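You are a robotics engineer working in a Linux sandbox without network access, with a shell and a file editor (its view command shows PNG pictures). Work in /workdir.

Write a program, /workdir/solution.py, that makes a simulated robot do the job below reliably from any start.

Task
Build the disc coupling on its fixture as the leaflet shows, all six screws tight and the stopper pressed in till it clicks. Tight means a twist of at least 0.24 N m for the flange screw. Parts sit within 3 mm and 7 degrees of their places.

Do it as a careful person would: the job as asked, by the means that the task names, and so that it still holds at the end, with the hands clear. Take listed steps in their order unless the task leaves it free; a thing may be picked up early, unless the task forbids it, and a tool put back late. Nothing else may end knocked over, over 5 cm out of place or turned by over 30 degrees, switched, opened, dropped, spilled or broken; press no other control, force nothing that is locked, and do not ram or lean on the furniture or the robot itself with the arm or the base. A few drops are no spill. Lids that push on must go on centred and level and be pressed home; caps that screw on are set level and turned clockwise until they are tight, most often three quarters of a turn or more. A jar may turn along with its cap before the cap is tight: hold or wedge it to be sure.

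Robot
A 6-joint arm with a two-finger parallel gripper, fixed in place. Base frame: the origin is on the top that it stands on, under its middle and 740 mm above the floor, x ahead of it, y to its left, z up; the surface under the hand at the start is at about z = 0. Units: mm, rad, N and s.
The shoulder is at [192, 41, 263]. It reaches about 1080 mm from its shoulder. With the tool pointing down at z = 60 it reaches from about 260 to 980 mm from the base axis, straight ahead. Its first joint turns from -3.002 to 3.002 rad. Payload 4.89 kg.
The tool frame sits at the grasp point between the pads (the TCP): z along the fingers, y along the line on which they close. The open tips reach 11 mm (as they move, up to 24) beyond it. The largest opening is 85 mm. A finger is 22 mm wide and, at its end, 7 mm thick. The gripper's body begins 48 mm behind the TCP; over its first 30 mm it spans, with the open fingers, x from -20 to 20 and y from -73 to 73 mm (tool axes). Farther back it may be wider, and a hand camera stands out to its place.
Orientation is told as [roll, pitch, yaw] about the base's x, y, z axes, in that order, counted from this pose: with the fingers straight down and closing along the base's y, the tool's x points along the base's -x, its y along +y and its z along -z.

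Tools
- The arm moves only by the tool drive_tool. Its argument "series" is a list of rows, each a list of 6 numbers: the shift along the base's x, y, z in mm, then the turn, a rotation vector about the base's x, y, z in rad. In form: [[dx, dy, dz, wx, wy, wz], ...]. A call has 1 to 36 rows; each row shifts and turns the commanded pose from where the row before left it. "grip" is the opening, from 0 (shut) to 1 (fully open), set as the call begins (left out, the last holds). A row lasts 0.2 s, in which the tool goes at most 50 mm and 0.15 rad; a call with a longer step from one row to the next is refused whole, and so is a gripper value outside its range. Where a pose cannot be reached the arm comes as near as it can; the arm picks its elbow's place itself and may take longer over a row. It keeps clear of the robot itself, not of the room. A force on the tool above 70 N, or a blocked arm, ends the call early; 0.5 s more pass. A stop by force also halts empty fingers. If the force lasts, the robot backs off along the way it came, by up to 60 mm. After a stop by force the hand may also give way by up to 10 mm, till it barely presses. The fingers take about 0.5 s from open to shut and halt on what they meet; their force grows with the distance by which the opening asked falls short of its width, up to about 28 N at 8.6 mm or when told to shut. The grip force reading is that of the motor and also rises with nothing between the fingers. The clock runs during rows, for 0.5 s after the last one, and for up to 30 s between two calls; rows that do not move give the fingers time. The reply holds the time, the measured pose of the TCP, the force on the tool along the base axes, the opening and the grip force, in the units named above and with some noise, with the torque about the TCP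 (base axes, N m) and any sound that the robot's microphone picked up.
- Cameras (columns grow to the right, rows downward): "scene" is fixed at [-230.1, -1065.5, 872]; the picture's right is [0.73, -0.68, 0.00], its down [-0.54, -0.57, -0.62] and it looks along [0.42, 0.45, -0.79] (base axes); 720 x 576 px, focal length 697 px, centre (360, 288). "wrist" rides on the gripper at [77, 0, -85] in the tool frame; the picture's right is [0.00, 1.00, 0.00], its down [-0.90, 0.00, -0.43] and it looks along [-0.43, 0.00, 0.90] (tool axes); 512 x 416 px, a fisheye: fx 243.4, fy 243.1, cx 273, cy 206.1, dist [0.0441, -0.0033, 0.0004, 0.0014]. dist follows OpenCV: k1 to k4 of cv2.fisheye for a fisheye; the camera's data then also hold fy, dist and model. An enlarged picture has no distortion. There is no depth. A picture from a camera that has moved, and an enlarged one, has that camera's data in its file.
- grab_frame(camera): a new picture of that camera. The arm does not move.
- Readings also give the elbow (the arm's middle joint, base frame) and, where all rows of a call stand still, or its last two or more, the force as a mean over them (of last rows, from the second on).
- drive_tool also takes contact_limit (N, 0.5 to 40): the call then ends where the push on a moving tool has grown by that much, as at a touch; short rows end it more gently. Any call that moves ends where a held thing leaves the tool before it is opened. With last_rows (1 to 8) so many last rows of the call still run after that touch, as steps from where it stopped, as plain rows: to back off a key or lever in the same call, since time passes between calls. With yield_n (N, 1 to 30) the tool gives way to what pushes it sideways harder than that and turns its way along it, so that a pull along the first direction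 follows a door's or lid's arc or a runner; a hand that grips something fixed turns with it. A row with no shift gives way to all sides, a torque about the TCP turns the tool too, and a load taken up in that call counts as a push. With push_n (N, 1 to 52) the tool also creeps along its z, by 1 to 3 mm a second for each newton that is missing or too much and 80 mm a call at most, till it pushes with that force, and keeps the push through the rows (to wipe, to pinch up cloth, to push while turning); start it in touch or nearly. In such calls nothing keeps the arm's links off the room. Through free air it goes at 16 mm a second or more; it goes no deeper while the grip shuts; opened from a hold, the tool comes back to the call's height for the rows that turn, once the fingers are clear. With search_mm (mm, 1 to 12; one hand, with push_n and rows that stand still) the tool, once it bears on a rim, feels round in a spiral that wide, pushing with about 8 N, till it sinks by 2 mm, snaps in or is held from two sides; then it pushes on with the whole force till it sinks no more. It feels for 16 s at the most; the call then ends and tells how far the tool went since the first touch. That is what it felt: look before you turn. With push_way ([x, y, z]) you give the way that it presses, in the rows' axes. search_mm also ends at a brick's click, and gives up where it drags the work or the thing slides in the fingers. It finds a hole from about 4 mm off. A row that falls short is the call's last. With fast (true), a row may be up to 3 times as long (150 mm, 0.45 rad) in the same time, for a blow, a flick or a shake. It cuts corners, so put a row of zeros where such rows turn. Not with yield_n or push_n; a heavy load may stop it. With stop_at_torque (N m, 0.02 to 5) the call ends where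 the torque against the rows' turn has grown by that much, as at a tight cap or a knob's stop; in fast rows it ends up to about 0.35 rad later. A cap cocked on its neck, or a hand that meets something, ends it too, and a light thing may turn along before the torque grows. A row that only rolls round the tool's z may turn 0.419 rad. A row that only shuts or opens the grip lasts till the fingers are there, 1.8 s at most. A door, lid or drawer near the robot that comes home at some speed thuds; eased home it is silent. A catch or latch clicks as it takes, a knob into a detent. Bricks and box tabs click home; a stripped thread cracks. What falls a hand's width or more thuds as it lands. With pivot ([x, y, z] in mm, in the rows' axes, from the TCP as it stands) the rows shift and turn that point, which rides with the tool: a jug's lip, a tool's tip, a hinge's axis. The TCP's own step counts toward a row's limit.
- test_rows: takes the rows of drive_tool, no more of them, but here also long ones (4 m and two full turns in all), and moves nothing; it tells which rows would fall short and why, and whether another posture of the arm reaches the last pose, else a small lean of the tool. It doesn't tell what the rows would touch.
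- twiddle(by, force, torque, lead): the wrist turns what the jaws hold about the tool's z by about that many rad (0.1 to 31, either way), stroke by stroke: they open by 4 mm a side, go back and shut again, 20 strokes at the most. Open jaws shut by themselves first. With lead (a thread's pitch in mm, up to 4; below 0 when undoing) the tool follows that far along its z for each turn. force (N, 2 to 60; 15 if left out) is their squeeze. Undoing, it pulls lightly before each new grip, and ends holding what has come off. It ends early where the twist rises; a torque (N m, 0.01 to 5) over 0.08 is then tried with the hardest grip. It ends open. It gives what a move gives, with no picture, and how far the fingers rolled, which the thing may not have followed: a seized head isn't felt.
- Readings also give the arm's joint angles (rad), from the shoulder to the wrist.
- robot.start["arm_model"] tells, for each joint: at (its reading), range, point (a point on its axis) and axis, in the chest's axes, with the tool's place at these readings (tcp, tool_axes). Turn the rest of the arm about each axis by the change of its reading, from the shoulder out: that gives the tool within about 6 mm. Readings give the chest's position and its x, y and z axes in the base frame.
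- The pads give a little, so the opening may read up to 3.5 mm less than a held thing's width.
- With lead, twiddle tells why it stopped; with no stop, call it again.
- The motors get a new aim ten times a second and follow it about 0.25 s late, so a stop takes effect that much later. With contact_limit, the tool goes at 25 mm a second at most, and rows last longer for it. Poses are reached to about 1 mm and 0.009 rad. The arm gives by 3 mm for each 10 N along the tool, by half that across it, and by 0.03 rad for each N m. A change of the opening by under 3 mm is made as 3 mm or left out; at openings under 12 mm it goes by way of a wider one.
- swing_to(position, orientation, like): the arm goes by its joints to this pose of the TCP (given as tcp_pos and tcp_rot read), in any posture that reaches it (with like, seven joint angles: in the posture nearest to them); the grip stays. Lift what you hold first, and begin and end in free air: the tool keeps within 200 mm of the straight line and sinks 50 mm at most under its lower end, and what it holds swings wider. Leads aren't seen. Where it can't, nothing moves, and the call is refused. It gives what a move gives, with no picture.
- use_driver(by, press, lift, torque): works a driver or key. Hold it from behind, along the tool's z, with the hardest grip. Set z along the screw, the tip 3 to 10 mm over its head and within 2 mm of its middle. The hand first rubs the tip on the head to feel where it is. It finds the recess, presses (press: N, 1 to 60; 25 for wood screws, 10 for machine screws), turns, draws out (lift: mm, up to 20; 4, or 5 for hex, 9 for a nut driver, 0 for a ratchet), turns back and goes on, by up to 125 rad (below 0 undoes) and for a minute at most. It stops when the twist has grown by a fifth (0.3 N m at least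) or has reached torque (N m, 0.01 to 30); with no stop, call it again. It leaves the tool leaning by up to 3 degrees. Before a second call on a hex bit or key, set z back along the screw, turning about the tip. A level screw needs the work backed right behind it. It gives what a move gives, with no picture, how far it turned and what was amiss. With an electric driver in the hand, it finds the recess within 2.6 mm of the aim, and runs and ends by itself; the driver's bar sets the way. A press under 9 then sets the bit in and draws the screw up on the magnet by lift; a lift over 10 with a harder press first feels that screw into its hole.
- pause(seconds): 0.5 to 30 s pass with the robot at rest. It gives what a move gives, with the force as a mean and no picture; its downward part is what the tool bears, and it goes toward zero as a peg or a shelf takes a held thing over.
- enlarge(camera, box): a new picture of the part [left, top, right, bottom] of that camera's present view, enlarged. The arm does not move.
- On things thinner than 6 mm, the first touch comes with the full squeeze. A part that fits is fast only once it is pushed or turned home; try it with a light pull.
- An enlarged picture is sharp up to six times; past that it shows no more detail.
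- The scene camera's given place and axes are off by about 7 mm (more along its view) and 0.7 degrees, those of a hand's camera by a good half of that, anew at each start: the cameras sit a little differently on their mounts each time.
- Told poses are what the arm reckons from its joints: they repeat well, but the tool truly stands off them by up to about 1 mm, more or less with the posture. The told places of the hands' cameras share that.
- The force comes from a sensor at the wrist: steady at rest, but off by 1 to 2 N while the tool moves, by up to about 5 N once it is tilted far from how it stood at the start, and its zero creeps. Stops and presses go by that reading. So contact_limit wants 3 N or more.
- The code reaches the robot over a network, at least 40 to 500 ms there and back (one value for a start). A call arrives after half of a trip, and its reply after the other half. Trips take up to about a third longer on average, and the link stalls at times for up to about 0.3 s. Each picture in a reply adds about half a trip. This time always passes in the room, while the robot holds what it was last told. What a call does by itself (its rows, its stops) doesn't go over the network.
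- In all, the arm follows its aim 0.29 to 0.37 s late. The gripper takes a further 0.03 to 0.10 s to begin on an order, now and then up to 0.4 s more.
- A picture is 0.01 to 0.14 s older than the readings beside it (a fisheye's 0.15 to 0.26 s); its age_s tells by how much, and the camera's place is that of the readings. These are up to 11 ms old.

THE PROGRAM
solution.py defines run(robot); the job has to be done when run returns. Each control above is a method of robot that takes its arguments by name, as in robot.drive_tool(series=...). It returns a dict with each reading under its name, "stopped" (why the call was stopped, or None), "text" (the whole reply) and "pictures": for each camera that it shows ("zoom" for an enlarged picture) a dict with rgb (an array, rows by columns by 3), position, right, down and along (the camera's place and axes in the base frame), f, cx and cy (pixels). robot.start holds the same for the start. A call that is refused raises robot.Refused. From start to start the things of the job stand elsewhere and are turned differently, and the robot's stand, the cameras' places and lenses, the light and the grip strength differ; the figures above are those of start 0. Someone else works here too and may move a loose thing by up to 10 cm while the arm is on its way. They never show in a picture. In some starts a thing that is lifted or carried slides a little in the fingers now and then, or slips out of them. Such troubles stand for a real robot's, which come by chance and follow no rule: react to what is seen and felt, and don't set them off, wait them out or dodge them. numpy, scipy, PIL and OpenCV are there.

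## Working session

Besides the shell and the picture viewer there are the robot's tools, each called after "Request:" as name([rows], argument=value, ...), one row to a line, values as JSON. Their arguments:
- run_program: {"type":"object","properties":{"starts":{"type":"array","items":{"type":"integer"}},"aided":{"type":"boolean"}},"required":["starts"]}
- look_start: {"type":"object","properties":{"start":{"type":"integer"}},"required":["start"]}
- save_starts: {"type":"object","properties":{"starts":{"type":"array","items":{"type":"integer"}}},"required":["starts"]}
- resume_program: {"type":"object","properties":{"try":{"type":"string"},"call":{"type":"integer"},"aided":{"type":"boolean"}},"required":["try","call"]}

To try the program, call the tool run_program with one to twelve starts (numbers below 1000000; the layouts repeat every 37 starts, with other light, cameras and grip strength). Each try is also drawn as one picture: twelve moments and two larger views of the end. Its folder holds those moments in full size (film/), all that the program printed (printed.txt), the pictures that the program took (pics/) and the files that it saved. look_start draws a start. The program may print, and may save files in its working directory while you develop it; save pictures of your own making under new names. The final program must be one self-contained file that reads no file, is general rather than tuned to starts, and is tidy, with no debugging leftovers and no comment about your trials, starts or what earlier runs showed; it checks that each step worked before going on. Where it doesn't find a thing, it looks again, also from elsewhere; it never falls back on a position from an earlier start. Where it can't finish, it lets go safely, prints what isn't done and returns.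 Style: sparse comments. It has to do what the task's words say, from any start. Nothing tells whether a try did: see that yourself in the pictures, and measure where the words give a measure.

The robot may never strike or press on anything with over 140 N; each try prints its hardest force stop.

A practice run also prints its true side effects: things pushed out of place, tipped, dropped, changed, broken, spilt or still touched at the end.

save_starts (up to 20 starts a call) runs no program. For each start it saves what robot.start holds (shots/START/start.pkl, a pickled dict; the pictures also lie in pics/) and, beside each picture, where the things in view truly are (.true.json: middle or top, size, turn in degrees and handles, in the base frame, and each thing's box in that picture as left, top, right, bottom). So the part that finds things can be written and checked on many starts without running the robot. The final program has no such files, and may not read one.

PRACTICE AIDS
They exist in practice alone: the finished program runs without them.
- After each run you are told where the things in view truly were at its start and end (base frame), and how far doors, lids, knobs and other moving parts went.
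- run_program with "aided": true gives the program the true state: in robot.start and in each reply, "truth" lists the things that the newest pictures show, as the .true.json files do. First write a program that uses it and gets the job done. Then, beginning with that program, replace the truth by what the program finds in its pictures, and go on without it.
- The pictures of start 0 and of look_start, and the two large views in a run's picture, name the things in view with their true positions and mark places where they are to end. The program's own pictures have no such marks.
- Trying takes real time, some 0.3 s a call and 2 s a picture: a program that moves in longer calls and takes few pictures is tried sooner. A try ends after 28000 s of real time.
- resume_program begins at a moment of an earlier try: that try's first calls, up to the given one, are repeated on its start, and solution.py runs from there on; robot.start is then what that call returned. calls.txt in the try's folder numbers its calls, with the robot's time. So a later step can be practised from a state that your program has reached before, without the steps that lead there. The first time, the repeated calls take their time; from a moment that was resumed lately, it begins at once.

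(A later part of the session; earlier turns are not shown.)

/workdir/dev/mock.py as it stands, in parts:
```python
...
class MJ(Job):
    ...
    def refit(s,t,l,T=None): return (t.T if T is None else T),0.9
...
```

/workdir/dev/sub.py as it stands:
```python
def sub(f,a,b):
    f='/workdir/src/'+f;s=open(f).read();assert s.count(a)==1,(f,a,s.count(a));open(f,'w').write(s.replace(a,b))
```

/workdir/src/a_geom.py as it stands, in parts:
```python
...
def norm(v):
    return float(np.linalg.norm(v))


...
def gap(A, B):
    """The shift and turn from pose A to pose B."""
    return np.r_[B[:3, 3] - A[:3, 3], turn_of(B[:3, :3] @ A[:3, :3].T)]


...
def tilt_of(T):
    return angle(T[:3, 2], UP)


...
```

```bash
cd /workdir; cat src/g_bench.py
```

```text
# ---------------------------------------------------------------- looking, taking and putting

KIT = {'rack': 1, 'key': 1, 'holder': 1, 'thick hub': 1, 'thin hub': 1, 'disc': 1, 'stopper': 1, 'screw': 6, 'bush': 6}
ROUND_THE_FIXTURE = [(150, -130, 0), (170, 170, 0), (0, 300, 0), (-130, 170, 0), (-130, -110, 0), (0, -230, 0)]
# How far above its place each part first meets what it goes on to.
ENTRY = {'thick hub': 27.0, 'bush': 3.0, 'disc': 10.0, 'thin hub': 4.0, 'stopper': 8.0, 'screw': 16.0}


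class Trouble(Exception):
    """The job cannot go on."""


class Mishap(Exception):
    """A step has to be tried again, after a new look at the table near this place."""

    def __init__(self, text, place=None):
        super().__init__(text)
        self.place = place


def viewpoint(point, height=440.0):
    """A pose from which the wrist camera looks down on a place, leaning outwards if it is far."""
    d = (point - FIRST_AXIS) * [1, 1, 0]
    for a in azimuth(d) + np.arange(0, 1.5, 0.04):
        out = heading(a)
        for pull in range(0, 600, 15):
            R = turn(np.cross(out, UP) * np.arctan(pull / height)) @ turn(UP * a) @ DOWN
            eye = FIRST_AXIS * [1, 1, 0] + out * (max(norm(d) - 50, 400) - pull) + UP * height
            T = frame(eye - R @ MOUNT[:3, 3], R)
            found = solve_arm(shifted(T, out * 15))
            if found is not None and found[0][2] > 0.25:
                break
        if reachable(T) and solve_arm(T)[0][0] > -1.82:
            break
    return T


class Bench:
    """The arm, what is known of the table, and the thing in the hand with its pose there (hold)."""

    def __init__(self, robot):
        self.arm = Arm(robot)
        self.things, self.built, self.doubts = [], [], []
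        self.room = self.grid = self.odds = self.held = self.hold = self.grip = None

    def loose(self, *kinds):
        return [t for t in self.things if t.kind in kinds and t not in self.built]

    def one(self, kind):
        if not self.loose(kind):
            raise Mishap('the %s is not in sight' % kind, self.things[0].middle)
        return self.loose(kind)[0]

    def others(self, thing):
        if self.held:
            self.held.T = self.arm.T @ self.hold
        return [t for t in beside(thing.middle, self.things) if t is not thing]

    # Moving

    def go(self, goal, width=None):
        arm = self.arm
        corners = [goal] if self.room is None else \
            self.room.route(arm.aim, goal, max(width or 0, arm.width), self.held, self.hold)
        path = [arm.aim]
        for T in corners:
            if norm(gap(path[-1], T)) > 1e-3:
                path += steps_between(path[-1], T, 45, 0.14) + [T]
        done = arm.run(path[1:] + [goal], free=True, **({} if width is None else {'grip': min(width / 85.1, 1.0)}))
        self.mind_load()
        if not done:
            arm.follow([goal], rest=1, free=True, contact_limit=10)
            self.mind_load()
        if norm(gap(arm.T, goal) * [1, 1, 1, 60, 60, 60]) > 8:
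            if self.room is not None:
                self.room.banned.append(goal)
            raise Mishap('the arm did not get to its place')

    def rise(self, by, **options):
        self.arm.follow([within_reach(shifted(self.arm.aim, UP * by))], rest=1, free=True, **options)
        self.mind_load()

    def mind_load(self):
        if self.held and self.arm.width < max(self.grip.width - 12, 0.45 * self.grip.width):
            thing, self.held = self.held, None
            self.things.remove(thing)
            raise Mishap('the %s slipped from the fingers' % thing.kind, self.arm.T[:3, 3])

    def leave_start(self):
        """Up to where nothing is in the way, after a swing away from the mast if that is near."""
        T, a = self.arm.aim, -1.7 - self.arm.reply['joint angles'][0]
        lift = UP * max(355 - T[2, 3], 0)
        if a > 0.1:
            self.arm.follow([swung(T, s) for s in np.linspace(0, a, 6)[1:]], rest=1)
        self.arm.follow([within_reach(shifted(self.arm.aim, lift))], rest=1, free=True)

    # Looking over the table

    def scan(self, point):
        self.go(viewpoint(point), None if self.held else 85.1)
        return [self.arm.enlarge([u - 78, v - 78, u + 78, v + 78]) for v in (78, 178) for u in (143, 273, 403)]

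    def see_pads(self):
        """Finds the camera's mount from pictures of the finger pads."""
        arm, views = self.arm, []
        for width in (21, 50, 85.1):
            arm.grip(width, 5)
            views.append(arm.zoom(carry(arm.T, pad_shape(arm.width).edges[:, :3])))
        view = views[0]
        _, T = search(view, [Thing('pads', np.eye(4), pad_shape(view.width))],
                      [view.tool @ frame(UP * dz) for dz in range(-9, 10, 3)], 12, blur=3, ways=view.tool[:3, :2].T)[0]
        arm.mount = inv(T) @ view.C
        for chosen in (views[:1], views):
            arm.mount, _ = calibrated(arm.mount, chosen, [], (6, 4, 3, 2))
        return views

    def find_fixture(self, middle):
        grid, views = Grid(frame(middle), 2.5), []
        for point in [middle] + [middle + 190 * heading(a) for a in TURNS[::4]]:
            views += self.scan(point)
            found = find('fixture', views, grid, [], 1, grid.within(middle, 420).astype(np.float32))
            if found and found[0][0] > 0.55:
                return found[0][1], views
        raise Trouble('the fixture was not found')

    def calibrate(self, pads, sights, views):
        self.arm.mount, _ = calibrated(self.arm.mount, pads, sights, FAR)
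        for view in views:
            view.C = view.tool @ self.arm.mount

    def survey(self):
        scene = self.arm.robot.start['pictures']['scene']
        middle = np.array(scene['position']) - np.array(scene['along']) * scene['position'][2] / scene['along'][2]
        self.leave_start()
        self.go(viewpoint(middle))
        pads = self.see_pads()
        fixture, views = self.find_fixture(middle)
        for point in carry(fixture.T, ROUND_THE_FIXTURE):
            views += self.scan(point)
        far = best_views(views, fixture.middle, 70, 7)
        self.calibrate(pads, [(fixture, far)], views)
        near, yaw = [], azimuth(fixture.middle - FIRST_AXIS)
        self.go(upright_tool(fixture.middle + UP * 300, yaw))
        for side in (-1, 1):
            self.go(upright_tool(fixture.middle + heading(yaw + side * 1.4) * 30 + UP * 110, yaw + side * 1.4))
            near.append(self.arm.zoom(fixture.corners))
        self.calibrate(pads, [(fixture, far + near)], views)
        self.things.append(fixture)
        self.built.append(fixture)
        self.grid, coarse = Grid(fixture.T, 2.5), Grid(fixture.T, 5.0)
        self.room = Room(coarse, heights_seen(views, coarse), self.things)
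        away = np.linalg.norm(self.grid.points - fixture.T[:3, 3], axis=2)
        on_mat = self.room.leaflet.distance(self.grid.points) > 5
        self.odds = (np.clip(1.55 - away / 600, 0, 1) * (away < 600) * on_mat).astype(np.float32)
        self.take_stock(views)
        if self.missing():
            self.look_about(fixture.middle, views)

    def missing(self):
        counts = {kind: count - sum(t.kind == kind for t in self.things) for kind, count in KIT.items()}
        return {kind: count for kind, count in counts.items() if count > 0}

    def take_stock(self, views):
        """Checks the loose things that these pictures show, and looks for those that are missing."""
        for thing in self.loose(*KIT):
            chosen = best_views(views, thing.middle, thing.shape.radius, 2)
            if chosen and thing is not self.held and unit(chosen[0].eye - thing.middle)[2] > 0.8:
                if fitted(chosen, thing.kind, [thing.T], 3, self.others(thing), [2, 2, 0.3, 0.01, 0.01, 0.05])[0] < 0.5:
                    self.things.remove(thing)
        for kind, count in self.missing().items():
            odds = self.odds.copy()
            for doubt in self.doubts:
                odds[self.grid.within(doubt.middle, 14)] *= 0.75 if doubt.kind == kind else 1.0
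            known = [t for t in self.things if t is not self.held]
            self.things += [thing for _, thing in find(kind, views, self.grid, known, count, odds)]
        for key in self.loose('key'):
            chosen = best_views(views, key.middle, 60, 3)
            if len(chosen) > 1 and self.key_stand(key)[0]:
                key.T = self.fit_key(key, chosen)[1].T
        self.room.update()

    def look_about(self, place, views=()):
        """Looks near a place, then farther and farther afield, until nothing is missing."""
        views, fixture = list(views), self.things[0]
        inward = unit((fixture.middle - place) * [1, 1, 0] + [1, 0, 0])
        round_it = carry(fixture.T, 0.8 * np.array(ROUND_THE_FIXTURE))
        for points in ([place], [place + 130 * inward], round_it[::2], round_it[1::2]):
            for point in points:
                local = np.clip(carry(inv(fixture.T), point), [-150, -300, 0], [300, 360, 0])
                views += self.scan(carry(fixture.T, local))
            self.take_stock(views)
            if not self.missing():
                return

    # Looking closely

    def key_stand(self, key):
        """The rack or holder that the key stands in and its hole there, or two times None."""
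        holes = [(base, hole) for base in self.loose('holder', 'rack')
                 for hole in (RACK_HOLES if base.kind == 'rack' else [HOLDER_HOLE])]
        if holes and key is not self.held and tilt_of(key.T) < 0.5 and key.T[2, 3] < 20:
            away = [norm((carry(base.T, hole) - key.middle)[:2]) for base, hole in holes]
            if min(away) < 24:
                return holes[np.argmin(away)]
        return None, None

    def fit_key(self, key, views):
        """A key that stands in a hole may lean about the middle of that hole."""
        base, hole = self.key_stand(key)
        T, along, spread = key.T, KEY_GRIP, [3, 3, 2, 0.05, 0.05, 0.1]
        if base:
            along, spread = (hole[2] - KEY_REST) / 2, [0.6, 0.6, 0.5, 0.08, 0.08, 0.15]
            R = T[:3, :3] if tilt_of(T) < 0.15 else turn(UP * yaw_of(T))
            T = frame(carry(base.T, hole - UP * along), R) @ frame(-UP * along)
        return key_fit(views, T, along, spread, self.others(key))

    def fit_part(self, thing, view):
        tilt = tilt_of(thing.T)
        plain = thing.corners[:, 2].min() < 6 and min(abs(tilt - a) for a in (0, 1.36, TAU / 4, TAU / 2)) < 0.03
        round_one = thing.kind in LYING and abs(np.cos(tilt)) > 0.8
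        turns = [0.0] if round_one else np.arange(-4, 5) * (0.07 if thing.kind in LYING else 0.025)
        poses = [frame(thing.middle) @ flat(0, 0, 0, a) @ frame(-thing.middle) @ thing.T for a in turns]
        loose = [3, 3, 0.2, 1e-3, 1e-3, 0.2] if plain else [3, 3, 1.0, 0.06, 0.06, 0.2]
        score, fit = fitted([view], thing.kind, poses, 7, self.others(thing), loose)
        if thing.kind in LYING and score < 0.6:
            rival, other = best_rest([view], thing.kind, thing.middle * [1, 1, 0], self.others(thing))
            return (rival, other) if rival > score + 0.1 else (score, fit)
        return score, fit

    def look(self, thing):
        """Fits a loose thing's pose anew from near by."""
        is_key, score = thing.kind == 'key', 0.0
        if is_key and self.key_stand(thing)[0]:
            self.look(self.key_stand(thing)[0])
        view = self.arm.zoom(thing.corners, 16 if is_key else 7)
        if view:
            score, fit = self.fit_key(thing, [view]) if is_key else self.fit_part(thing, view)
        if score < (0.6 if is_key else 0.42):
            self.things.remove(thing)
            self.doubts.append(thing)
            raise Mishap('the %s is not where it was' % thing.kind, thing.middle)
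        thing.T = fit.T

    def refit(self, thing, loose, T=None):
        """The pose of a built part as it shows from here, and how well it does."""
        T = thing.T if T is None else T
        view = self.arm.zoom(Thing(thing.kind, T).corners, 3)
        if view is None:
            return T, 0.0
        return refine([view], model(thing.kind), T, np.array(loose), self.others(thing))

    def check_hold(self):
        """Fits the held thing's pose in the hand anew; it may have slid between the pads."""
        thing = self.held
        view = self.arm.zoom(Thing(thing.kind, self.arm.T @ self.hold).corners, 6)
        fit = held_key if thing.kind == 'key' else held_part
        score, T = fit(view, Thing(thing.kind, view.tool @ self.hold), self.others(thing))
        if score > 0.3:
            self.hold = inv(view.tool) @ T
        return score > 0.3

    # Taking and putting

    def take(self, thing, grip):
        arm, hover = self.arm, hover_of(thing.kind)
        self.go(shifted(grip.tool, UP * hover), grip.opening)
        local = inv(thing.T) @ grip.tool
        self.look(thing)
        planned = thing.T @ local
        grip = min((g for g in grips(thing, True) if g.opening == grip.opening),
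                   key=lambda g: norm(gap(g.tool, planned) * [1, 1, 1, 200, 200, 200]), default=grip)
        if self.room.grip_cost(thing, grip, give=1.0)[0] >= BLOCKED:
            raise Mishap('there is no room for the fingers at the %s' % thing.kind)
        top = max(thing.corners[:, 2].max() - (grip.tool[2, 3] - tip_reach(grip.opening)), 0)
        arm.follow([shifted(grip.tool, UP * min(top + 5, hover))], rest=2, free=True)
        arm.follow([grip.tool], step=5, rest=1, contact_limit=5)
        if arm.T[2, 3] - grip.tool[2, 3] > 2.0:
            self.room.banned.append(planned)
            self.rise(hover)
            raise Mishap('the fingers met something at the %s' % thing.kind, thing.middle)
        arm.grip(0)
        if abs(arm.width + 0.6 - grip.width) > 2.6:
            self.room.banned.append(planned)
            arm.grip(grip.opening)
            self.rise(hover)
            self.things.remove(thing)
            raise Mishap('the fingers missed the %s' % thing.kind, thing.middle)
        self.held, self.grip, self.hold = thing, grip, inv(arm.T) @ thing.T
        self.hold[1, 3] = (inv(grip.tool) @ thing.T)[1, 3]
        self.rise(hover + 8, step=15)

    def lower(self, target, entry, limit=6):
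        """Brings the held thing down on to its place; gives how far above that it stopped."""
        arm, tool = self.arm, target @ inv(self.hold)
        arm.follow([shifted(tool, UP * (entry + 4))], step=20, rest=2, free=True)
        arm.follow([shifted(tool, UP * -1.5 * (self.held.kind != 'screw'))], step=2, rest=1, contact_limit=limit)
        self.mind_load()
        return arm.T[2, 3] - tool[2, 3]

    def let_go(self, rise=42):
        thing, self.held = self.held, None
        thing.T = self.arm.T @ self.hold
        self.arm.grip(release_width(self.grip.width))
        self.rise(rise, step=15)

    def choose_place(self, targets):
        return self.room.placing(self.held, self.hold, self.grip.width, targets, self.arm.roll, {}, give=1.0)[1]

    def resting_places(self, thing, onward):
        """Lists of poses on the open table, first those from which the thing can go on to an onward target."""
        spots, kind = self.room.free_spots(thing, 3), thing.kind
        up = [flat(p[0], p[1], 0, a) for p in spots for a in TURNS[::2]]
        down = [lying(kind, T[:3, 3], yaw_of(T)) for T in up if kind in LYING]
        if kind == 'key':
            down = [T @ frame(UP * z, turn([0, tilt, 0]) @ turn(UP * (roll + a))) @ frame(-thing.shape.middle)
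                    for z, tilt, roll in ((6.5, 1.52, TAU / 4), (21.5, 1.24, 0)) for a in (0, TAU / 2) for T in up[:24]]
            yield self.room.handy(thing, down[:24] + down[48:72], onward, 12) if onward else []
            yield [shifted(T, UP * lift) for lift in (0, 6) for T in down]
        elif kind == 'screw':
            rests = [(None, 0.5), (None, 2.5), (1.6, 3.0), (1.85, 3.5)]
            for poses in (self.room.handy(thing, down, onward, 12) if onward else [], down):
                yield [lying(kind, carry(T, UP * LYING[kind][1]), azimuth(T[:3, 2]), *rest) for rest in rests for T in poses]
        else:
            yield [shifted(T, UP * lift) for lift in (0, 1.5, 3) for T in up]
            yield [shifted(T, UP * lift) for lift in (0.5, 2.5) for T in down]

    def set_down(self, onward=(), places=None):
        """Puts the held thing down on the open table."""
        thing = self.held
        for targets in [places] if places else self.resting_places(thing, onward):
            target = self.choose_place(targets)
            if target is not None:
                self.go(shifted(target @ inv(self.hold), UP * 38))
                self.lower(target, 6, 4)
                self.let_go()
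                if tilt_of(target) < 0.5:
                    thing.T = shifted(target, -UP * target[2, 3])
                elif thing.kind in LYING:
                    thing.T = lying(thing.kind, carry(target, UP * LYING[thing.kind][1]), azimuth(target[:3, 2]))
                return
        if places:
            return self.set_down()
        raise Trouble('there is no place to put the %s down' % thing.kind)

    def set_aside(self, thing, onward=()):
        """Moves a loose part to the open table, if the hand can get at it."""
        if self.room.can_grip(thing):
            for targets in self.resting_places(thing, onward):
                plan = self.room.plan([thing], targets, self.arm.roll, makeshift=True) if targets else Plan()
                if plan.thing:
                    self.take(thing, plan.grip)
                    self.set_down(places=targets)
                    return True
        return False

    def drag(self, thing):
        """Draws a part that the fingers cannot get round towards open space, under their shut tips."""
        found = None if self.room.can_grip(thing, self.loose('key', *ENTRY)) else self.room.dragging(thing)
        if found:
            arm, (tool, way) = self.arm, found
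            self.go(shifted(tool, UP * 36), 0)
            arm.follow([shifted(tool, UP * 5)], step=15, rest=2, free=True)
            if not arm.follow([shifted(tool, UP * -4)], step=1, rest=1, contact_limit=3):
                arm.follow([shifted(arm.aim, UP * -0.8), shifted(arm.aim, way - UP * 0.8)], step=2, rest=1)
            self.rise(4, step=1)
            self.rise(36)
            self.things.remove(thing)
            self.look_about(thing.middle)
        return found is not None

    def persist(self, step, what, tries=9):
        """Repeats a step until it gives a result, looking over the table after each mishap."""
        place = None
        for _ in range(tries):
            try:
                if place is not None:
                    self.look_about(place)
                place, result = None, step()
                if result:
                    return result
            except Mishap as mishap:
                print('%s: %s' % (what, mishap))
                place = mishap.place
        raise Trouble('%s failed' % what)
```

```bash
cd /workdir; cat src/h_job.py
```

```text
# ---------------------------------------------------------------- the job

LEAD = 1.25 / TAU
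LOOSE_SCREW = 4.2
TWIST = 0.30
FIRST_ROLL = -2.75
TAPS = [(1.5, 0), (-1.5, 0), (0, 1.4), (0, -1.4), (2.8, 0), (-2.8, 0)]


def three_ways(z, yaw=0.0):
    return [flat(0, 0, z, yaw + k * TAU / 3) for k in range(3)]


def any_way(point, lifts=(0.0,)):
    return [flat(*(point + UP * lift), a) for lift in lifts for a in TURNS]


def is_straight(hold, tilt=0.12):
    """True for a key that sits deep between the pads, near the hand's axis and with its tip in sight."""
    handle = carry(hold, UP * KEY_GRIP)
    return angle(hold[:3, 2], -UP) < tilt and abs(hold[0, 0]) > 0.9 and abs(handle[0]) < 8 and handle[2] < 8 and \
        tip_shows(hold)


class Job(Bench):
    def __init__(self, robot):
        super().__init__(robot)
        self.key_yaw, self.moved, self.tight = None, [], []

    # Parts

    def clear_the_fixture(self):
        """Moves parts away that the growing coupling would cover or hem in."""
        fixture = self.things[0]
        stack = [Thing('thick hub', fixture.T @ flat(0, 0, z, z)) for z in (20, 39, 57.5)]
        for thing in beside(fixture.middle, self.loose('screw', 'bush', 'stopper', 'disc', 'thin hub'), 130):
            rest = self.loose('key', *ENTRY)
            self.things += stack
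            free = self.room.can_grip(thing, rest)
            del self.things[-len(stack):]
            if not free or stack[0].distance(carry(thing.T, thing.shape.edges[:, :3])).min() < 3:
                if self.set_aside(thing) or self.drag(thing):
                    return False
        return True

    def fetch(self, kind, targets):
        """Takes up a part so that it can go to one of the targets, or else makes way for that."""
        self.one(kind)
        parts = self.loose(kind)
        plan = self.room.plan(parts, targets, self.arm.roll)
        if plan.thing:
            self.take(plan.thing, plan.grip)
            return True
        keys = self.loose('key')
        if not any(map(self.room.can_grip, parts)) and any(self.room.can_grip(part, keys) for part in parts):
            self.stow_key('rack' if self.key_is_in('holder') else 'holder')
            return False
        around = [t for part in parts for t in beside(part.middle, self.loose(*ENTRY), 90) if t.kind != kind]
        for thing in sorted(parts + around, key=self.moved.count):
            self.moved.append(thing)
            if self.set_aside(thing, targets if thing.kind == kind else ()) or self.drag(thing):
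                return False
        self.room.daring = min(self.room.daring + 0.8, 2.4)
        raise Mishap('the hand cannot get at the %s' % kind, parts[0].middle)

    def insert(self, base, target, entry, slack):
        """Lowers the held thing into its place on the base; True once it is in."""
        arm, thing = self.arm, self.held
        local, tool = inv(base.T) @ target, target @ inv(self.hold)
        wide = thing.kind in ('thick hub', 'disc', 'thin hub')
        for attempt in range(4):
            aside = -unit(tool[:3, 0] * [1, 1, 0]) * 70 * wide
            if thing.kind == 'key':
                aside = -8 * unit(tool[:3, 0] * [1, 1, 0]) if tip_shows(self.hold) else 45 * tool[:3, 1]
            stance = shifted(tool, aside + UP * (entry + (22 if wide else 10)))
            self.go(stance if reachable(stance) else shifted(stance, -aside))
            if not self.check_hold():
                return False
            if base in self.built:
                T, score = self.refit(base, [0.7, 0.7, 0.4, 1e-3, 1e-3, 0.02])
            else:
                self.look(base)
                T, score = base.T, 1.0
            target = (T if score > 0.3 else base.T) @ local
            if norm(gap(tool, target @ inv(self.hold))[3:]) > 0.12:
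                return False
            tool = target @ inv(self.hold)
            arm.follow([shifted(tool, UP * (stance[2, 3] - tool[2, 3]))], rest=1, free=True)
            left = self.lower(target, entry)
            if thing.kind in ('key', 'screw'):
                left = self.feel_in(target, left, slack)
            elif left > slack and attempt:
                arm.run([arm.aim] * 2, push_n=8, search_mm=3, push_way=[0, 0, -1])
                self.mind_load()
                left = arm.T[2, 3] - tool[2, 3] - 0.8
            if left <= slack and (thing.kind != 'screw' or self.stands_upright()):
                return True
            self.rise(entry + 10 - left, step=5)
        self.room.banned.append(tool)
        return False

    def feel_in(self, target, left, slack):
        """Taps round the hole until the tip drops in; gives how far above its place the held thing stopped."""
        across = unit(self.arm.aim[:3, 1] * [1, 1, 0])
        for a, b in TAPS:
            if left > slack:
                self.rise(3, step=3)
                left = self.lower(shifted(target, a * np.cross(across, UP) + b * across), left - 1)
        return left

    def stands_upright(self):
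        T, score = self.refit(self.held, [1, 1, 1, 0.1, 0.1, 1e-3], self.arm.T @ self.hold)
        return score > 0.3 and tilt_of(T) < 0.15

    def confirm(self, thing, base, target):
        """True if the part is seen in its place; else it counts as loose again."""
        least = 0.3 if thing.kind == 'screw' else 0.42
        for a in (None, 0.0, 2.0, -2.0):
            if a is not None:
                yaw = azimuth(target[:3, 3] - FIRST_AXIS) + a
                self.go(upright_tool(target[:3, 3] + heading(yaw) * 30 + UP * 90, yaw), 60)
            T, score = self.refit(base, [1, 1, 0.1, 1e-3, 1e-3, 0.03]) if base is not self.things[0] else (base.T, 1.0)
            if score > 0.45:
                target, base.T = T @ inv(base.T) @ target, T
            thing.T = target
            T, score = self.refit(thing, [1.5, 1.5, 1.5, 0.04, 0.04, 0.05])
            off = gap(target, T)
            if score > least and norm(off[:2]) < 2.2 and abs(off[2]) < 2.2 and norm(off[3:5]) < 0.1:
                thing.T = self.refit(thing, [1, 1, 0.05, 1e-4, 1e-4, 0.05])[0] if thing.shape.radius > 30 else target
                self.built.append(thing)
                return True
            if score > least + 0.15 and a is not None:
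                thing.T = T
                raise Mishap('the %s does not sit in its place' % thing.kind)
        self.things.remove(thing)
        raise Mishap('the %s is not seen in its place' % thing.kind, target[:3, 3])

    def fit(self, kind, base, slots, rest=0.0):
        """Brings a part of this kind to one of the slots on the base; it is let go there and sinks by rest."""
        def step():
            targets = [base.T @ slot for slot in slots]
            if self.held is None and not self.fetch(kind, targets):
                return None
            thing = self.held
            target = self.choose_place(targets) if thing.kind == kind and self.check_hold() else None
            slack = {'thick hub': 12.5, 'stopper': 6.5, 'screw': 2.5}.get(kind, 1.6)
            if target is None or not self.insert(base, target, ENTRY[kind], slack):
                self.set_down(targets if thing.kind == kind else ())
                return None
            self.let_go()
            height = base.T[2, 3] + rest if rest else thing.T[2, 3] if kind == 'stopper' else target[2, 3]
            return self.confirm(thing, base, shifted(target, UP * (height - target[2, 3]))) and thing
        self.room.daring = 0.0
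        if kind not in LYING:
            with suppress(Trouble):
                self.persist(self.clear_the_fixture, 'clearing the fixture', 6)
        return self.persist(step, 'fitting a ' + kind, 14)

    def fit_bushes(self, base, holes, z):
        for k in holes:
            self.fit('bush', base, any_way(bolt(k) + UP * z))

    def fit_screws(self, base, z):
        seats = [bolt(k) + UP * z for k in (1, 3, 5)]
        screws = [self.fit('screw', base, any_way(seat, (12, 14.5, 17)), z + LOOSE_SCREW)
                  for seat in seats]
        for screw, seat in zip(screws, seats):
            self.persist(lambda: self.stroke(screw, base, seat), 'tightening a screw', 24)
            self.tight.append(screw)

    # The key

    def straight_grip(self, key):
        """The best grip from straight behind, or None."""
        rated = [(self.room.grip_cost(key, grip), grip) for grip in grips(key)
                 if is_straight(inv(grip.tool) @ key.T, 0.05)]
        rated = [(cost + 0.25 * abs(roll - self.arm.roll), grip) for (cost, roll), grip in rated if cost < BLOCKED]
        return min(rated, key=lambda r: r[0])[1] if rated else None

    def rack_stands(self, key):
        """Poses in the rack's empty holes from which the key can be taken from straight behind."""
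        holes = [p for p in carry(self.one('rack').T, RACK_HOLES)
                 if all(t.kind in ('rack', 'key') for t in beside(p + UP * 12, self.things, 22))]
        poses = [flat(p[0], p[1], KEY_REST, a) for p in sorted(holes, key=lambda p: norm(p - FIRST_AXIS))[:4]
                 for a in TURNS[::2]]
        was, stands = key.T, []
        for key.T in poses:
            stands += [key.T] * (self.straight_grip(key) is not None)
        key.T = was
        return stands

    def holder_stands(self):
        x, y, _ = self.one('holder').middle
        return [flat(x, y, KEY_REST, self.key_yaw + a) for a in (0, 0.12, -0.12, 0.24, -0.24)]

    def move_key(self, home):
        """Stands the key in the holder if that is asked for and can be reached, else in the rack."""
        key, rack = self.one('key'), self.one('rack')
        spare = self.rack_stands(key)
        stands = [(self.one('holder'), self.holder_stands()),
                  (rack, self.room.handy(key, spare, self.holder_stands(), 12))] if home else []
        stands.append((rack, spare))
        if self.held is None:
            plans = (self.room.plan([key], targets, self.arm.roll, makeshift=True) for _, targets in stands if targets)
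            plan = next((plan for plan in plans if plan.thing), None)
            if plan:
                self.take(key, plan.grip)
            elif not self.set_aside(key, spare):
                self.room.daring = min(self.room.daring + 0.8, 2.4)
                raise Mishap('the hand cannot get at the key', key.middle)
        if self.held:
            self.check_hold()
            for base, targets in (stand for stand in stands for _ in range(2)):
                target = self.choose_place(targets)
                if target is not None and self.insert(base, target, base.shape.hi[2] - KEY_REST, 4.0):
                    self.let_go(55)
                    return self.look(key)
            self.set_down(spare)

    def key_is_in(self, *kinds):
        return self.key_stand(self.one('key'))[0] in self.loose(*kinds)

    def stow_key(self, *kinds):
        self.persist(lambda: self.key_is_in(*kinds) or self.move_key('holder' in kinds), 'putting the key away')

    def fetch_key(self):
        """One step towards holding the key along the hand's axis; True once it is."""
        key = self.one('key')
        grip = None if self.held else self.straight_grip(key)
        if grip:
            self.take(key, grip)
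        elif not (self.held and is_straight(self.hold)):
            self.move_key(False)
        return self.held is key

    # Screws

    def key_pose(self, tip, roll):
        """The tool's pose that stands the key upright with its tip at a point and the last joint at roll."""
        R = upright_tool(tip, 0.0)[:3, :3]
        for _ in range(2):
            R = swing(R @ self.hold[:3, 2], UP) @ R
            T = frame(tip - R @ self.hold[:3, 3], R)
            R = turn(-UP * (roll - solve_arm(T)[0][5])) @ R
        return frame(tip - R @ self.hold[:3, 3], R)

    def key_turned(self, by):
        return self.arm.aim @ rolled(self.hold, -by) @ inv(self.hold)

    @property
    def tip(self):
        return carry(self.arm.T, self.hold[:3, 3])

    def sight_screw(self, screw, base, seat):
        """Holds the key over the screw and finds both from there; False if the key has slid too far."""
        pose = self.key_pose(carry(base.T, seat + UP * (HEAD_TOP + 18)), FIRST_ROLL)
        self.go(shifted(pose, -8 * pose[:3, 0]))
        if not self.check_hold() or not is_straight(self.hold):
            return False
        T, score = self.refit(base, [0.7, 0.7, 0.1, 1e-3, 1e-3, 0.02])
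        hole = carry(T if score > 0.3 else base.T, seat)
        screw.T = frame([hole[0], hole[1], screw.T[2, 3]])
        T, score = self.refit(screw, [0.6, 0.6, 0.1, 1e-4, 1e-4, 1e-4])
        if score > 0.35 and norm((T - screw.T)[:2, 3]) < 1.6:
            screw.T[:2, 3] = T[:2, 3]
        return True

    def stroke(self, screw, base, seat):
        """Turns the screw as far as the wrist goes; True once it is tight."""
        if not (self.fetch_key() and self.sight_screw(screw, base, seat)):
            return False
        arm, top = self.arm, carry(base.T, seat)[2] + HEAD_TOP
        axis, zero = screw.T[:3, 3] * [1, 1, 0], np.r_[arm.force, arm.torque]
        arm.follow([self.key_pose(axis + UP * (top + LOOSE_SCREW + 4), FIRST_ROLL)], step=8, rest=2, free=True)
        arm.follow([self.key_pose(axis + UP * (top - 8), FIRST_ROLL)], step=1.5, contact_limit=4)
        self.mind_load()
        head = np.clip(self.tip[2], screw.T[2, 3] + HEAD_TOP, top + LOOSE_SCREW + 1)
        twist = self.wrench(zero[5]) if self.run_down(axis, head, top, zero[5]) else None
        screw.T[2, 3] = (max(head - (arm.roll - FIRST_ROLL) * LEAD, top) if twist is None else top) - HEAD_TOP
        slack = self.draw_key(top + 18, zero)
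        arm.run([rolled(arm.aim, a) for a in np.linspace(0, FIRST_ROLL - arm.roll, 15)[1:]], free=True)
        return twist is not None and twist - max(slack, zero[5]) > TWIST - 0.025

    def run_down(self, axis, head, top, zero):
        """Turns with a light press, feeling round for the recess; True when the twist rises with the key in it."""
        arm = self.arm
        for wobble in (0.0, 1.0, 1.8):
            if self.tip[2] < top - 8.5:
                return False
            tip, roll = carry(arm.aim, self.hold[:3, 3]), solve_arm(arm.aim)[0][5]
            sunk = self.tip[2] < head - 3.5
            tip[:2] = tip[:2] if sunk else axis[:2]
            poses = [self.key_pose(tip + (not sunk) * wobble * np.sin(np.pi * k / 18) * heading(k * TAU / 6),
                                   roll + 0.098 * k) for k in range(1, 19)]
            if not arm.run(poses, push_n=8, stop_at_torque=0.1) or arm.torque[2] - zero > 0.08:
                for back in (0.0, -0.1):
                    arm.run([self.key_turned(back)] * 5, push_n=8)
                    self.mind_load()
                    if self.tip[2] < top - 2.5:
                        return True
                break
        return False

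    def wrench(self, zero):
        """Turns in small steps until two readings in a row show enough twist; gives their mean."""
        arm, twists = self.arm, [zero, self.arm.torque[2]]
        while min(twists[-2:]) < zero + TWIST and len(twists) < 20 and arm.roll < 2.95:
            by = np.clip((zero + TWIST + 0.02 - twists[-1]) / 2.0, 0.012, 0.1)
            arm.follow([self.key_turned(by)], twist=0.05, rest=2)
            twists.append(arm.torque[2])
        return np.mean(twists[-2:])

    def draw_key(self, level, zero):
        """Eases the twist and draws the key out without lifting the work; gives the torque's reading at rest."""
        arm = self.arm
        ease = max(arm.torque[2] - zero[5], 0) / 6.5
        for back in (ease + 0.09, 0.05, -0.1, 0.14, -0.09):
            arm.follow([shifted(self.key_turned(-back), UP * 0.35 * (arm.force[2] - zero[2]))], twist=0.05, rest=1)
            arm.follow([shifted(arm.aim, UP * 7.5)], step=2, rest=3)
            if arm.force[2] - zero[2] > -2.6:
                break
            arm.follow([shifted(arm.aim, UP * -7.5)], step=2, rest=2)
        slack = arm.torque[2]
        self.rise(max(level - self.tip[2], 3), step=8)
        return (slack + arm.torque[2]) / 2

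    # The stopper

    def press(self, stopper, home):
        """Presses the stopper in with the shut finger tips."""
        arm = self.arm
        tool = upright_tool(home + UP * (18 + tip_reach(0)), yaw_of(arm.aim @ frame([0, 0, 0], DOWN)))
        self.go(shifted(tool, UP * 16), 0)
        arm.follow([shifted(tool, UP * -3)], step=1.5, contact_limit=4)
        for force in (20, 34, 48):
            if not arm.clicked:
                arm.run([arm.aim] * 12, push_n=force)
        self.rise(55, step=8)
        stopper.T = frame(home)
        T, score = self.refit(stopper, [0.5, 0.5, 2, 0.03, 0.03, 1e-3])
        return arm.clicked or score > 0.5 and abs(T[2, 3] - home[2]) < 0.7

    # The whole

    def build(self):
        self.persist(lambda: self.room or self.survey() or True, 'looking over the table', 2)
        fixture = self.things[0]
        self.key_yaw = self.persist(lambda: [yaw_of(self.one('key').T)], 'finding the key')[0]
        thick = self.fit('thick hub', fixture, three_ways(20))
        self.fit_bushes(thick, (1, 3, 5), 11)
        disc = self.fit('disc', thick, three_ways(15.5))
        self.fit_screws(disc, 12)
        self.stow_key('holder', 'rack')
        self.fit_bushes(disc, (0, 2, 4), 9)
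        thin = self.fit('thin hub', disc, three_ways(22, TAU / 6))
        self.fit_screws(thin, 8)
        self.stow_key('holder')
        self.arm.clicked = False
        stopper = self.fit('stopper', thin, any_way(UP * 24))
        self.persist(lambda: self.press(stopper, carry(thin.T, UP * 24)), 'pressing the stopper in', 3)

    def stand_clear(self):
        """Puts down whatever is still held, and lifts the hand away."""
        with suppress(Trouble, Mishap):
            if self.held and self.held.kind == 'key':
                self.stow_key('holder')
            elif self.held:
                self.set_down()
        if self.held:
            self.arm.follow([shifted(self.arm.aim, UP * -self.arm.T[2, 3])], step=4, contact_limit=5)
            self.let_go()
        self.rise(max(200 - self.arm.T[2, 3], 0))

    def report(self):
        for kind in ENTRY:
            short = KIT[kind] - sum(t.kind == kind for t in self.built)
            if short:
                print('Not done: %d x %s not fitted' % (short, kind))
        if len(self.tight) < 6:
            print('Not done: %d screws not tight' % (6 - len(self.tight)))


def run(robot):
    job = Job(robot)
    try:
        job.build()
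        print('The coupling is built.')
    except (Trouble, robot.Refused) as trouble:
        print('Not done: %s' % trouble)
        job.report()
    job.stand_clear()
```

```bash
cd /workdir; sed -n 280,308p src/e_survey.py; sed -n 1,42p src/f_plan.py; cat dev/build.sh dev/mk.sh dev/flt.sh; cat dev/tap.py; cat dev/sub.py
```

```text
        for _, T in search(view, shapes, poses, 8, others, 5, 3, np.array([along, 0.1 * closing])):
            T, rival = refine([view], shapes, T, loose, others, axes)
            if rival > score + 0.15:
                best, score = T, rival
    return score, best


LEVELS = np.array([10.0, 20.0, 35.0, 60.0, 100.0, 140.0, 200.0, 280.0])


def heights_seen(views, grid):
    """For each cell, the lowest level at which some picture looks through it onto the mat."""
    mats = [cv2.erode((view.labels == MAT).astype(np.uint8), np.ones((7, 7), np.uint8)) for view in views]
    height = np.full((grid.n, grid.n), LEVELS[-1])
    for z in np.r_[LEVELS[-2::-1], 0]:
        height[sum(grid.thrown(view, mat, z) for view, mat in zip(views, mats)) > 0] = z
    return height


def find_leaflet(height, grid):
    """The board that leans back behind the fixture; the grid's x points to the front."""
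    mid = grid.n // 2
    edge = mid - int(np.median((height[mid - 15:mid + 15, mid::-1] == LEVELS[-1]).argmax(1)))
    runs = ndimage.label(height[:, edge - 2] > 0)[0]
    rows = np.flatnonzero(runs == np.median(runs[mid - 15:mid + 15]))
    shape, half = Shape(), (np.ptp(rows) + 1) * grid.cell / 2
    shape.prism(rectangle(half, 150, (0, 150)), -70, 0, (half, 150), (0, 150))
    foot = np.array([edge + 0.5, rows.mean(), 0]) * grid.cell
    return Thing('leaflet', grid.T @ frame(foot, turn([0, -0.49, 0]) @ np.eye(3)[[2, 0, 1]]), shape.close())


# ---------------------------------------------------------------- planning

BLOCKED = 100.0
TURNS = np.arange(24) * TAU / 24

# For each kind: its width in the jaws and their opening, the grasp's place on its axis,
# the least and the greatest depth of that place in the pads, and how far the tips may sink below it.
GRASPS = {'thick hub': (36.0, 60.0, 21.5, 0.0, 6.0, 6.0), 'thin hub': (36.0, 60.0, 21.5, 0.0, 6.0, 6.0),
          'disc': (82.8, 85.1, 7.0, 0.0, 3.0, 3.0), 'bush': (19.0, 34.0, 7.5, 0.0, 3.0, 3.0),
          'stopper': (26.0, 42.0, 12.5, 0.0, 3.0, 3.0), 'screw': (18.0, 32.0, 0.75, 3.5, 5.0, 9.0)}
TIP_HEIGHT = 1.4

Grip = namedtuple('Grip', 'tool width opening cost')
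Plan = namedtuple('Plan', 'cost thing grip target', defaults=(BLOCKED, None, None, None))


def upright_tool(point, yaw):
    return frame(point, turn(UP * yaw) @ DOWN)


def lean_of(tool):
    return angle(tool[:3, 2], -UP)


def lean_cost(lean):
    return 10 * lean ** 2 + 6 * lean


def grip_at(point, closing, lean, width, opening, least, most, sink, floor=0.0):
    """The hand closes along a line through the point and leans about that line, its lowest corner kept up."""
    z = turn(closing * lean) @ unit(closing * closing[2] - UP)
    x = np.cross(closing, z)
    sink = min(sink, point[2] - floor * (floor > 3) - TIP_HEIGHT - abs(closing[2]) * (opening / 2 + 6.6))
    inset = np.clip((sink + least * z[2]) / max(abs(x[2]), 1e-3), 3.5, 11)
    depth = np.clip((sink - inset * abs(x[2])) / -z[2], 0.7 * least, most)
    tool = frame(point + x * np.sign(x[2]) * (11 - inset) - z * (tip_reach(width) - depth),
                 np.column_stack([x, closing, z]))
    oblique = max(0.8 - unit(carry(tool, MOUNT[:3, 3]) - point)[2], 0)
    return Grip(tool, width, opening, lean_cost(lean_of(tool)) + 8 * oblique + 25 * abs(closing[2]))

cd /workdir; cat src/*.py > solution.py; [ "$1" = final ] || cat dev/tap.py "$@" >> solution.py; python3 -m py_compile solution.py && wc -l solution.py
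export OMP_NUM_THREADS=1; n=$(( ($#+1)/2 )); python3 -u mock.py "${@:1:$n}" > /tmp/a.txt 2>&1 & python3 -u mock.py "${@:$((n+1))}" > /tmp/b.txt 2>&1; wait; cat /tmp/a.txt /tmp/b.txt > /tmp/m.txt
grep -vE "take (bush|thick|thin|disc|stopper).* lean(0|10|19|29) .*lean(0|10|19|20|29)$|take screw r[0-9]+ tilt78 .* z(59|6[0-5]|7[78]|8[0-3]) |take key" /tmp/m.txt | cut -c1-220


# ================================================================ development logging
import pickle, time, sys, traceback
np.set_printoptions(precision=2, suppress=True, linewidth=200)
LOGF = open('log.txt', 'w'); REC = []; JOB = []; TAP = []
def L(*a): print(*a, file=LOGF, flush=True)
def pp(T): return '%s y%.1f z%s' % (np.round(T[:3, 3], 1), np.degrees(yaw_of(T)), np.round(T[:3, 2], 3).tolist())
def who(skip=2):
    f, names = sys._getframe(skip), []
    while f is not None and f.f_code.co_name != 'build':
        n = f.f_code.co_name
        if n not in ('run', 'follow', 'persist', 'step', '<lambda>', '<listcomp>', 'wrapped', 'zoom', 'enlarge', 'call'): names.append(n)
        f = f.f_back
    return '>'.join(names[:4][::-1])
class Tap:
    def __init__(s, robot): s.r = robot; s.start = robot.start; s.Refused = robot.Refused; s.n = 0; s.truth = None; s.t = 0; s.cpu = time.process_time(); s.t0 = time.time()
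    def __getattr__(s, name):
        def call(**k):
            cpu = time.process_time() - s.cpu; t = time.time(); s.n += 1
            try: r = getattr(s.r, name)(**k)
            except s.Refused as e:
                L('#%d REFUSED' % s.n, who(), name, k, e); s.n -= 1; raise
            s.cpu = time.process_time(); s.t = r.get('time', s.t)
            if r.get('truth') and r.get('pictures'): s.truth = r['truth']
            opts = ' '.join('%s=%s' % (a, len(v) if a == 'series' else '%.2f' % v if isinstance(v, float) else v) for a, v in k.items())
            if 'tcp_pos' in r:
                extra = [l for l in r['text'].split('\n') if not l.startswith(('time', 'tcp_', 'contact_force', 'torque', 'width', 'gripper_f', 'joint', 'elbow', 'chest', 'mean force'))]
                L('#%d t%.0f %s [%s] %s j6 %.2f F%s T%s w%.1f g%.0f cpu%.1f dt%.1f %s' % (s.n, s.t, who(), opts, r['tcp_pos'], r['joint angles'][-1], r.get('mean force', r['contact_force']), r['torque'], r['width'], r['gripper_force'], cpu, time.time() - t, ' | '.join(extra)))
                REC.append(dict(what='move', n=s.n, args=k, reply={a: v for a, v in r.items() if a not in ('pictures', 'text', 'truth')}))
            else:
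                L('#%d %s pic cpu%.1f' % (s.n, who(), cpu))
                REC.append(dict(what='pic', n=s.n, who=who(), width=JOB[0].arm.width if JOB else 85.1, mount=JOB[0].arm.mount if JOB else None, truth=r.get('truth')))
            return r
        return call
TRUE_NAMES = {'thick hub': 'thick lobed hub', 'thin hub': 'thin lobed hub', 'disc': 'flex disc', 'bush': 'spacer bush', 'screw': 'flange screw', 'stopper': 'bore stopper'}
def versus(thing):
    c = [t for t in TAP[0].truth or [] if t['name'] == TRUE_NAMES.get(thing.kind)]
    if not c: return ''
    t = min(c, key=lambda t: norm(thing.middle - t['centre']))
    return 'err%s tilt%s' % (np.round(thing.middle - t['centre'], 1), t['tilt'])
def kept(things): return [(t.kind, t.T.copy()) for t in things if t.kind in SHAPES]
def state():
    j = JOB[0]
    return dict(things=kept(j.things), built=[j.things.index(t) for t in j.built if t in j.things], mount=j.arm.mount, held=j.things.index(j.held) if j.held in j.things else None,
                hold=j.hold, grip=j.grip and tuple(j.grip), aim=j.arm.aim, key_yaw=j.key_yaw, n=TAP[0].n)
def dump(): pickle.dump(REC, open('rec.pkl', 'wb'))
_refine, _fitted, _heights = refine, fitted, heights_seen
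def refine(views, shapes, T, loose, blockers=(), *a, **k):
    r = _refine(views, shapes, T, loose, blockers, *a, **k); name = sys._getframe(1).f_code.co_name
    if name == 'held_part': name = 'check_hold'
    if name not in ('fitted', 'key_fit'):
        L('    refine(%s) %s score %.2f moved %s %s %s' % (name, shapes[0].kind, r[1], np.round(gap(T, r[0])[:3], 2), np.round(gap(T, r[0])[3:], 3).tolist(), versus(Thing(shapes[0].kind, r[0]))))
        REC.append(dict(what='fit', who=name, n=TAP[0].n, kind=shapes[0].kind, T0=T, T=r[0], score=r[1], others=kept(blockers), loose=loose))
    return r
def fitted(views, kind, poses, reach, others, loose, *a, **k):
    r = _fitted(views, kind, poses, reach, others, loose, *a, **k); name = sys._getframe(1).f_code.co_name
    if name in ('fit_part', 'take_stock') or TAP[0].n and name not in ('best_rest', 'find'):
        T = poses[len(poses) // 2]
        L('    fitted(%s) %s score %.2f moved %s %s %s' % (name, kind, r[0], np.round(gap(T, r[1].T)[:3], 2), np.round(gap(T, r[1].T)[3:], 3).tolist(), versus(r[1])))
        REC.append(dict(what='fit', who=name, n=TAP[0].n, kind=kind, T0=T, T=r[1].T, score=r[0], others=kept(others), loose=loose))
    return r
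_key_fit = key_fit
def key_fit(views, T, along, spread, others, *a):
    r = _key_fit(views, T, along, spread, others, *a); name = sys._getframe(1).f_code.co_name
    if name == 'held_key': name = 'check_hold'
    if name in ('fit_key', 'check_hold'):
        if name == 'fit_key': L('    key_fit %.2f %s' % (r[0], pp(r[1].T)))
        else: L('    key_fit %.2f' % r[0])
        REC.append(dict(what='fit', who=name, n=TAP[0].n, kind='key', T0=T, T=r[1].T, score=r[0], others=kept(others), loose=spread))
    return r
_find = find
def find(kind, *a, **k):
    r = _find(kind, *a, **k)
    for score, t in r: L('    found %s %.2f %s %s' % (kind, score, pp(t.T), versus(t)))
    return r
def heights_seen(*a):
    H = _heights(*a); REC.append(dict(what='heights', H=H.astype(np.int16))); return H
def describe(v):
    if isinstance(v, Thing): return '<%s %s>' % (v.kind, pp(v.T))
    if isinstance(v, Grip): return '<grip lean%.0f w%.0f/%.0f c%.0f>' % (np.degrees(lean_of(v.tool)), v.width, v.opening, v.cost)
    if isinstance(v, np.ndarray): return pp(v) if v.shape == (4, 4) else str(v)
    if isinstance(v, (list, tuple)): return '[%d]' % len(v)
    return '%.2f' % v if isinstance(v, float) else '' if callable(v) else str(v)
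def trace(name):
    f = getattr(Job, name)
    def wrapped(self, *a, **k):
        L('  > %s %s' % (name, ' '.join(describe(v) for v in a)))
        if name in ('persist', 'fetch', 'stroke', 'set_aside', 'look_about', 'move_key'): REC.append(dict(state(), what='state', who=name)); dump()
        try: r = f(self, *a, **k)
        except (Mishap, Trouble) as e:
            L('  < %s !! %s' % (name, e)); raise
        L('  < %s %s%s' % (name, describe(r), ' hold ' + pp(self.hold) if name in ('take', 'check_hold') else ''))
        return r
    setattr(Job, name, wrapped)
for _n in ('persist fetch take insert lower confirm set_down set_aside look_about check_hold stroke run_down wrench draw_key press move_key stow_key stands_upright drag').split():
    if hasattr(Job, _n): trace(_n)
_init = Job.__init__
def _job_init(self, robot): _init(self, robot); JOB.append(self)
Job.__init__ = _job_init
_run = run
def run(robot):
    TAP.append(Tap(robot))
    try: _run(TAP[0])
    except Exception: L(traceback.format_exc()); print(traceback.format_exc()[-700:])
    finally:
        if JOB: REC.append(dict(state(), what='state', who='end'))
        dump(); print('calls %d, robot %.0f s, real %.0f s' % (TAP[0].n, TAP[0].t, time.time() - TAP[0].t0))
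def sub(f,a,b):
    f='/workdir/src/'+f;s=open(f).read();assert s.count(a)==1,(f,a,s.count(a));open(f,'w').write(s.replace(a,b))
```

```bash
cd /workdir/dev; python3 - <<'E'
from sub import sub
sub('h_job.py','''        least = 0.3 if thing.kind == 'screw' else 0.42
        for a in (None, 0.0, 2.0, -2.0):''','''        least, wide, left = 0.3 if thing.kind == 'screw' else 0.42, thing.shape.radius > 30, thing.T
        for a in (None, 0.0, 2.0, -2.0):''')
sub('h_job.py','''            off = gap(target, T)
            if score > least and norm(off[:2]) < 2.2 and abs(off[2]) < 2.2 and norm(off[3:5]) < 0.1:
                thing.T = self.refit(thing, [1, 1, 0.05, 1e-4, 1e-4, 0.05])[0] if thing.shape.radius > 30 else target
                self.built.append(thing)
                return True
''','''            if left[2, 3] > target[2, 3] + 2.2:
                stuck, rival = self.refit(thing, [2, 2, 3, 0.1, 0.1, 0.05], left)
                T, score = (stuck, rival) if rival > score + 0.1 else (T, score)
            off = gap(target, T)
            if score > least and norm(off[:2]) < 2.2 and abs(off[2]) < 2.2 - 0.5 * wide and tilt_of(T) < 0.1 - 0.06 * wide:
                thing.T = self.refit(thing, [1, 1, 0.05, 1e-4, 1e-4, 0.05])[0] if wide else target
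                self.built.append(thing)
                return True
''')
E
bash build.sh; cat mock.py | head -120
```

```text
2366 solution.py
from st import *
import lib,traceback
class Mock:
    Refused=KeyError
    def __init__(s,st):
        s.start=st;s.T=tool(st);s.w=85.1;s.t=0;s.job=None;s.pend=0
    def reply(s,stopped=None):
        f=solve_arm(s.T);q=f[0] if f else np.zeros(6)
        return dict(tcp_pos=s.T[:3,3],tcp_rot=Rotation.from_matrix(s.T[:3,:3]@DOWN).as_euler('xyz'),width=s.w,contact_force=[0,0,0],torque=[0,0,0],text='heard: snap',stopped=stopped,**{'joint angles':list(q)})
    def drive_tool(s,series,grip=None,**k):
        for r in series:
            r=np.array(r);pure=norm(r[:3])==0 and abs(abs(unit(r[3:])@s.T[:3,2])-1)<1e-3
            assert norm(r[:3])<=50 and norm(r[3:])<=(0.419 if pure else 0.15),r
            s.T=nudged(s.T,r)
            if not reachable(s.T): print('   UNREACH',pp(s.T),sys._getframe(2).f_code.co_name,sys._getframe(3).f_code.co_name)
        s.t+=0.2*len(series)+0.8
        if grip is not None: s.w=grip*85.1 if grip else s.pend
        return s.reply()
class MJ(Job):
    def survey(s):
        s.things+=s.given;s.built.append(s.things[0]);s.room=Room(Grid(s.things[0].T,5.),s.H,s.things);s.leave_start()
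    def look(s,t): pass
    def look_about(s,p,views=()):
        for t in s.loose(*KIT):
            if norm(t.middle-p)<1:
                print('   ',t.kind,pp(inv(s.things[0].T)@t.T),'r',norm((t.middle-FIRST_AXIS)[:2]),'spots',len(s.room.free_spots(t,3)))
                for c,g in sorted([(s.room.grip_cost(t,g)[0],g) for g in grips(t,True) if why(s.room,g.tool,(),())!='reach'],key=lambda x:x[0])[:7]: print('     %.0f lean %.0f w%.0f'%(c,np.degrees(lean_of(g.tool)),g.width),why(s.room,g.tool,(g.width,g.opening),(t,)))
        raise Trouble('look_about')
    def refit(s,t,l,T=None): return (t.T if T is None else T),0.9
    def check_hold(s): return True
    def take(s,t,g):
        s.arm.robot.pend=g.width-.6;print('  take %s r%.0f tilt%.0f lean%.0f w%.0f c%.0f'%(t.kind,norm((t.middle-FIRST_AXIS)[:2]),np.degrees(tilt_of(t.T)),np.degrees(lean_of(g.tool)),g.width,s.room.grip_cost(t,g)[0]),end='');Job.take(s,t,g)
    def let_go(s,*a):
        print(' -> z%.0f lean%.0f'%((s.arm.T@s.hold)[2,3],np.degrees(lean_of(s.arm.T))));Job.let_go(s,*a)
    def stroke(s,screw,base,seat):
        if not(s.fetch_key() and s.sight_screw(screw,base,seat)): return False
        screw.T[2,3]-=4.2;return True
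    def drag(s,t):
        f=None if s.room.can_grip(t,s.loose(*ENTRY)) else s.room.dragging(t)
        if f:
            way=unit(f[1]);ax=unit(t.T[:3,2]*[1,1,0]);print('  DRAG',t.kind,pp(inv(s.things[0].T)@t.T),'along %.2f'%(way@ax));s.go(shifted(f[0],UP*36),0)
            if t.kind=='screw': p=carry(t.T,UP*-33);t.T=frame(p+ax*(way@ax)*18)@flat(0,0,0,np.cross(ax,way)[2]*12/34)@frame(-p)@t.T
            else: t.T=shifted(t.T,way*18)
        return f is not None
    def press(s,*a): s.arm.robot.pend=0;return Job.press(s,*a)
for a in sys.argv[1:]:
    st,seed=(list(map(int,a.split(':')))+[0])[:2];t0=time.time()
    kn,H=layout(st)
    R=Mock(pickle.load(open('/workdir/shots/%d/start.pkl'%st,'rb')));j=MJ(R);j.given=[Thing(*k) for k in kn];j.H=H
    if seed:
        rng=np.random.default_rng(seed);g=Grid(j.given[0].T,5.)
        for t in j.given: H[g.footprint(t,25)]=0
        for t in j.given[4:]:
            if t.middle[2]>20 or 1.4<tilt_of(t.T): continue
            for _ in range(50):
                T=frame(t.middle+heading(rng.uniform(0,7))*rng.uniform(0,100))@flat(0,0,0,rng.uniform(0,7))@frame(-t.middle)@t.T;n=Thing(t.kind,T);P=carry(T,t.shape.edges[:,:3])
                if all(o.distance(P).min()>8 and o.distance(n.middle[None])[0]>5 and norm(o.middle-n.middle)>40 for o in j.given if o is not t) and carry(inv(j.given[0].T),P)[:,0].min()>-195 and carry(inv(j.given[0].T),P)[:,1].min()>-310 and norm((n.middle-FIRST_AXIS)[:2])<1060: t.T=T;break
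    print('START',a)
    try: j.build();j.stand_clear();print('DONE',a,'robot %.0f s cpu %.0f'%(R.t,time.time()-t0))
    except Trouble as e: print('TROUBLE',a,e)
    except Exception: traceback.print_exc(file=sys.stdout)
```

```bash
cd /workdir/dev; time bash mk.sh 7 9 0 13 28 12; bash flt.sh | head -80
```

```text
START 7
  take bush r1034 tilt0 lean39 w19 c9 -> z43 lean39
  take screw r922 tilt78 lean6 w18 c3 -> z9 lean6
  take screw r823 tilt78 lean18 w18 c23 -> z9 lean18
DONE 7 robot 579 s cpu 114
START 9
  take screw r607 tilt78 lean0 w35 c17 -> z9 lean0
  take screw r818 tilt78 lean18 w18 c22 -> z9 lean18
DONE 9 robot 567 s cpu 115
START 0
  take screw r665 tilt103 lean0 w8 c23 -> z11 lean3
  take screw r977 tilt78 lean18 w18 c16 -> z9 lean18
  take screw r760 tilt78 lean14 w18 c6 -> z11 lean6
DONE 0 robot 533 s cpu 112
START 13
  DRAG screw [-41.82 120.68   8.63] yaw57.7 z[0.522 0.827 0.21 ] along 0.95
  take screw r719 tilt78 lean18 w18 c23 -> z9 lean18
  take screw r506 tilt96 lean0 w18 c0 -> z11 lean5
DONE 13 robot 496 s cpu 105
START 28
  take screw r755 tilt2 lean0 w18 c1 -> z60 lean2
  take screw r837 tilt78 lean6 w18 c4 -> z9 lean6
DONE 28 robot 502 s cpu 93
START 12
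  take screw r713 tilt110 lean16 w18 c28 -> z11 lean17
  take screw r922 tilt78 lean6 w18 c4 -> z9 lean6
DONE 12 robot 538 s cpu 94
real	5m42.270s
user	10m31.423s
sys	0m0.176s
```

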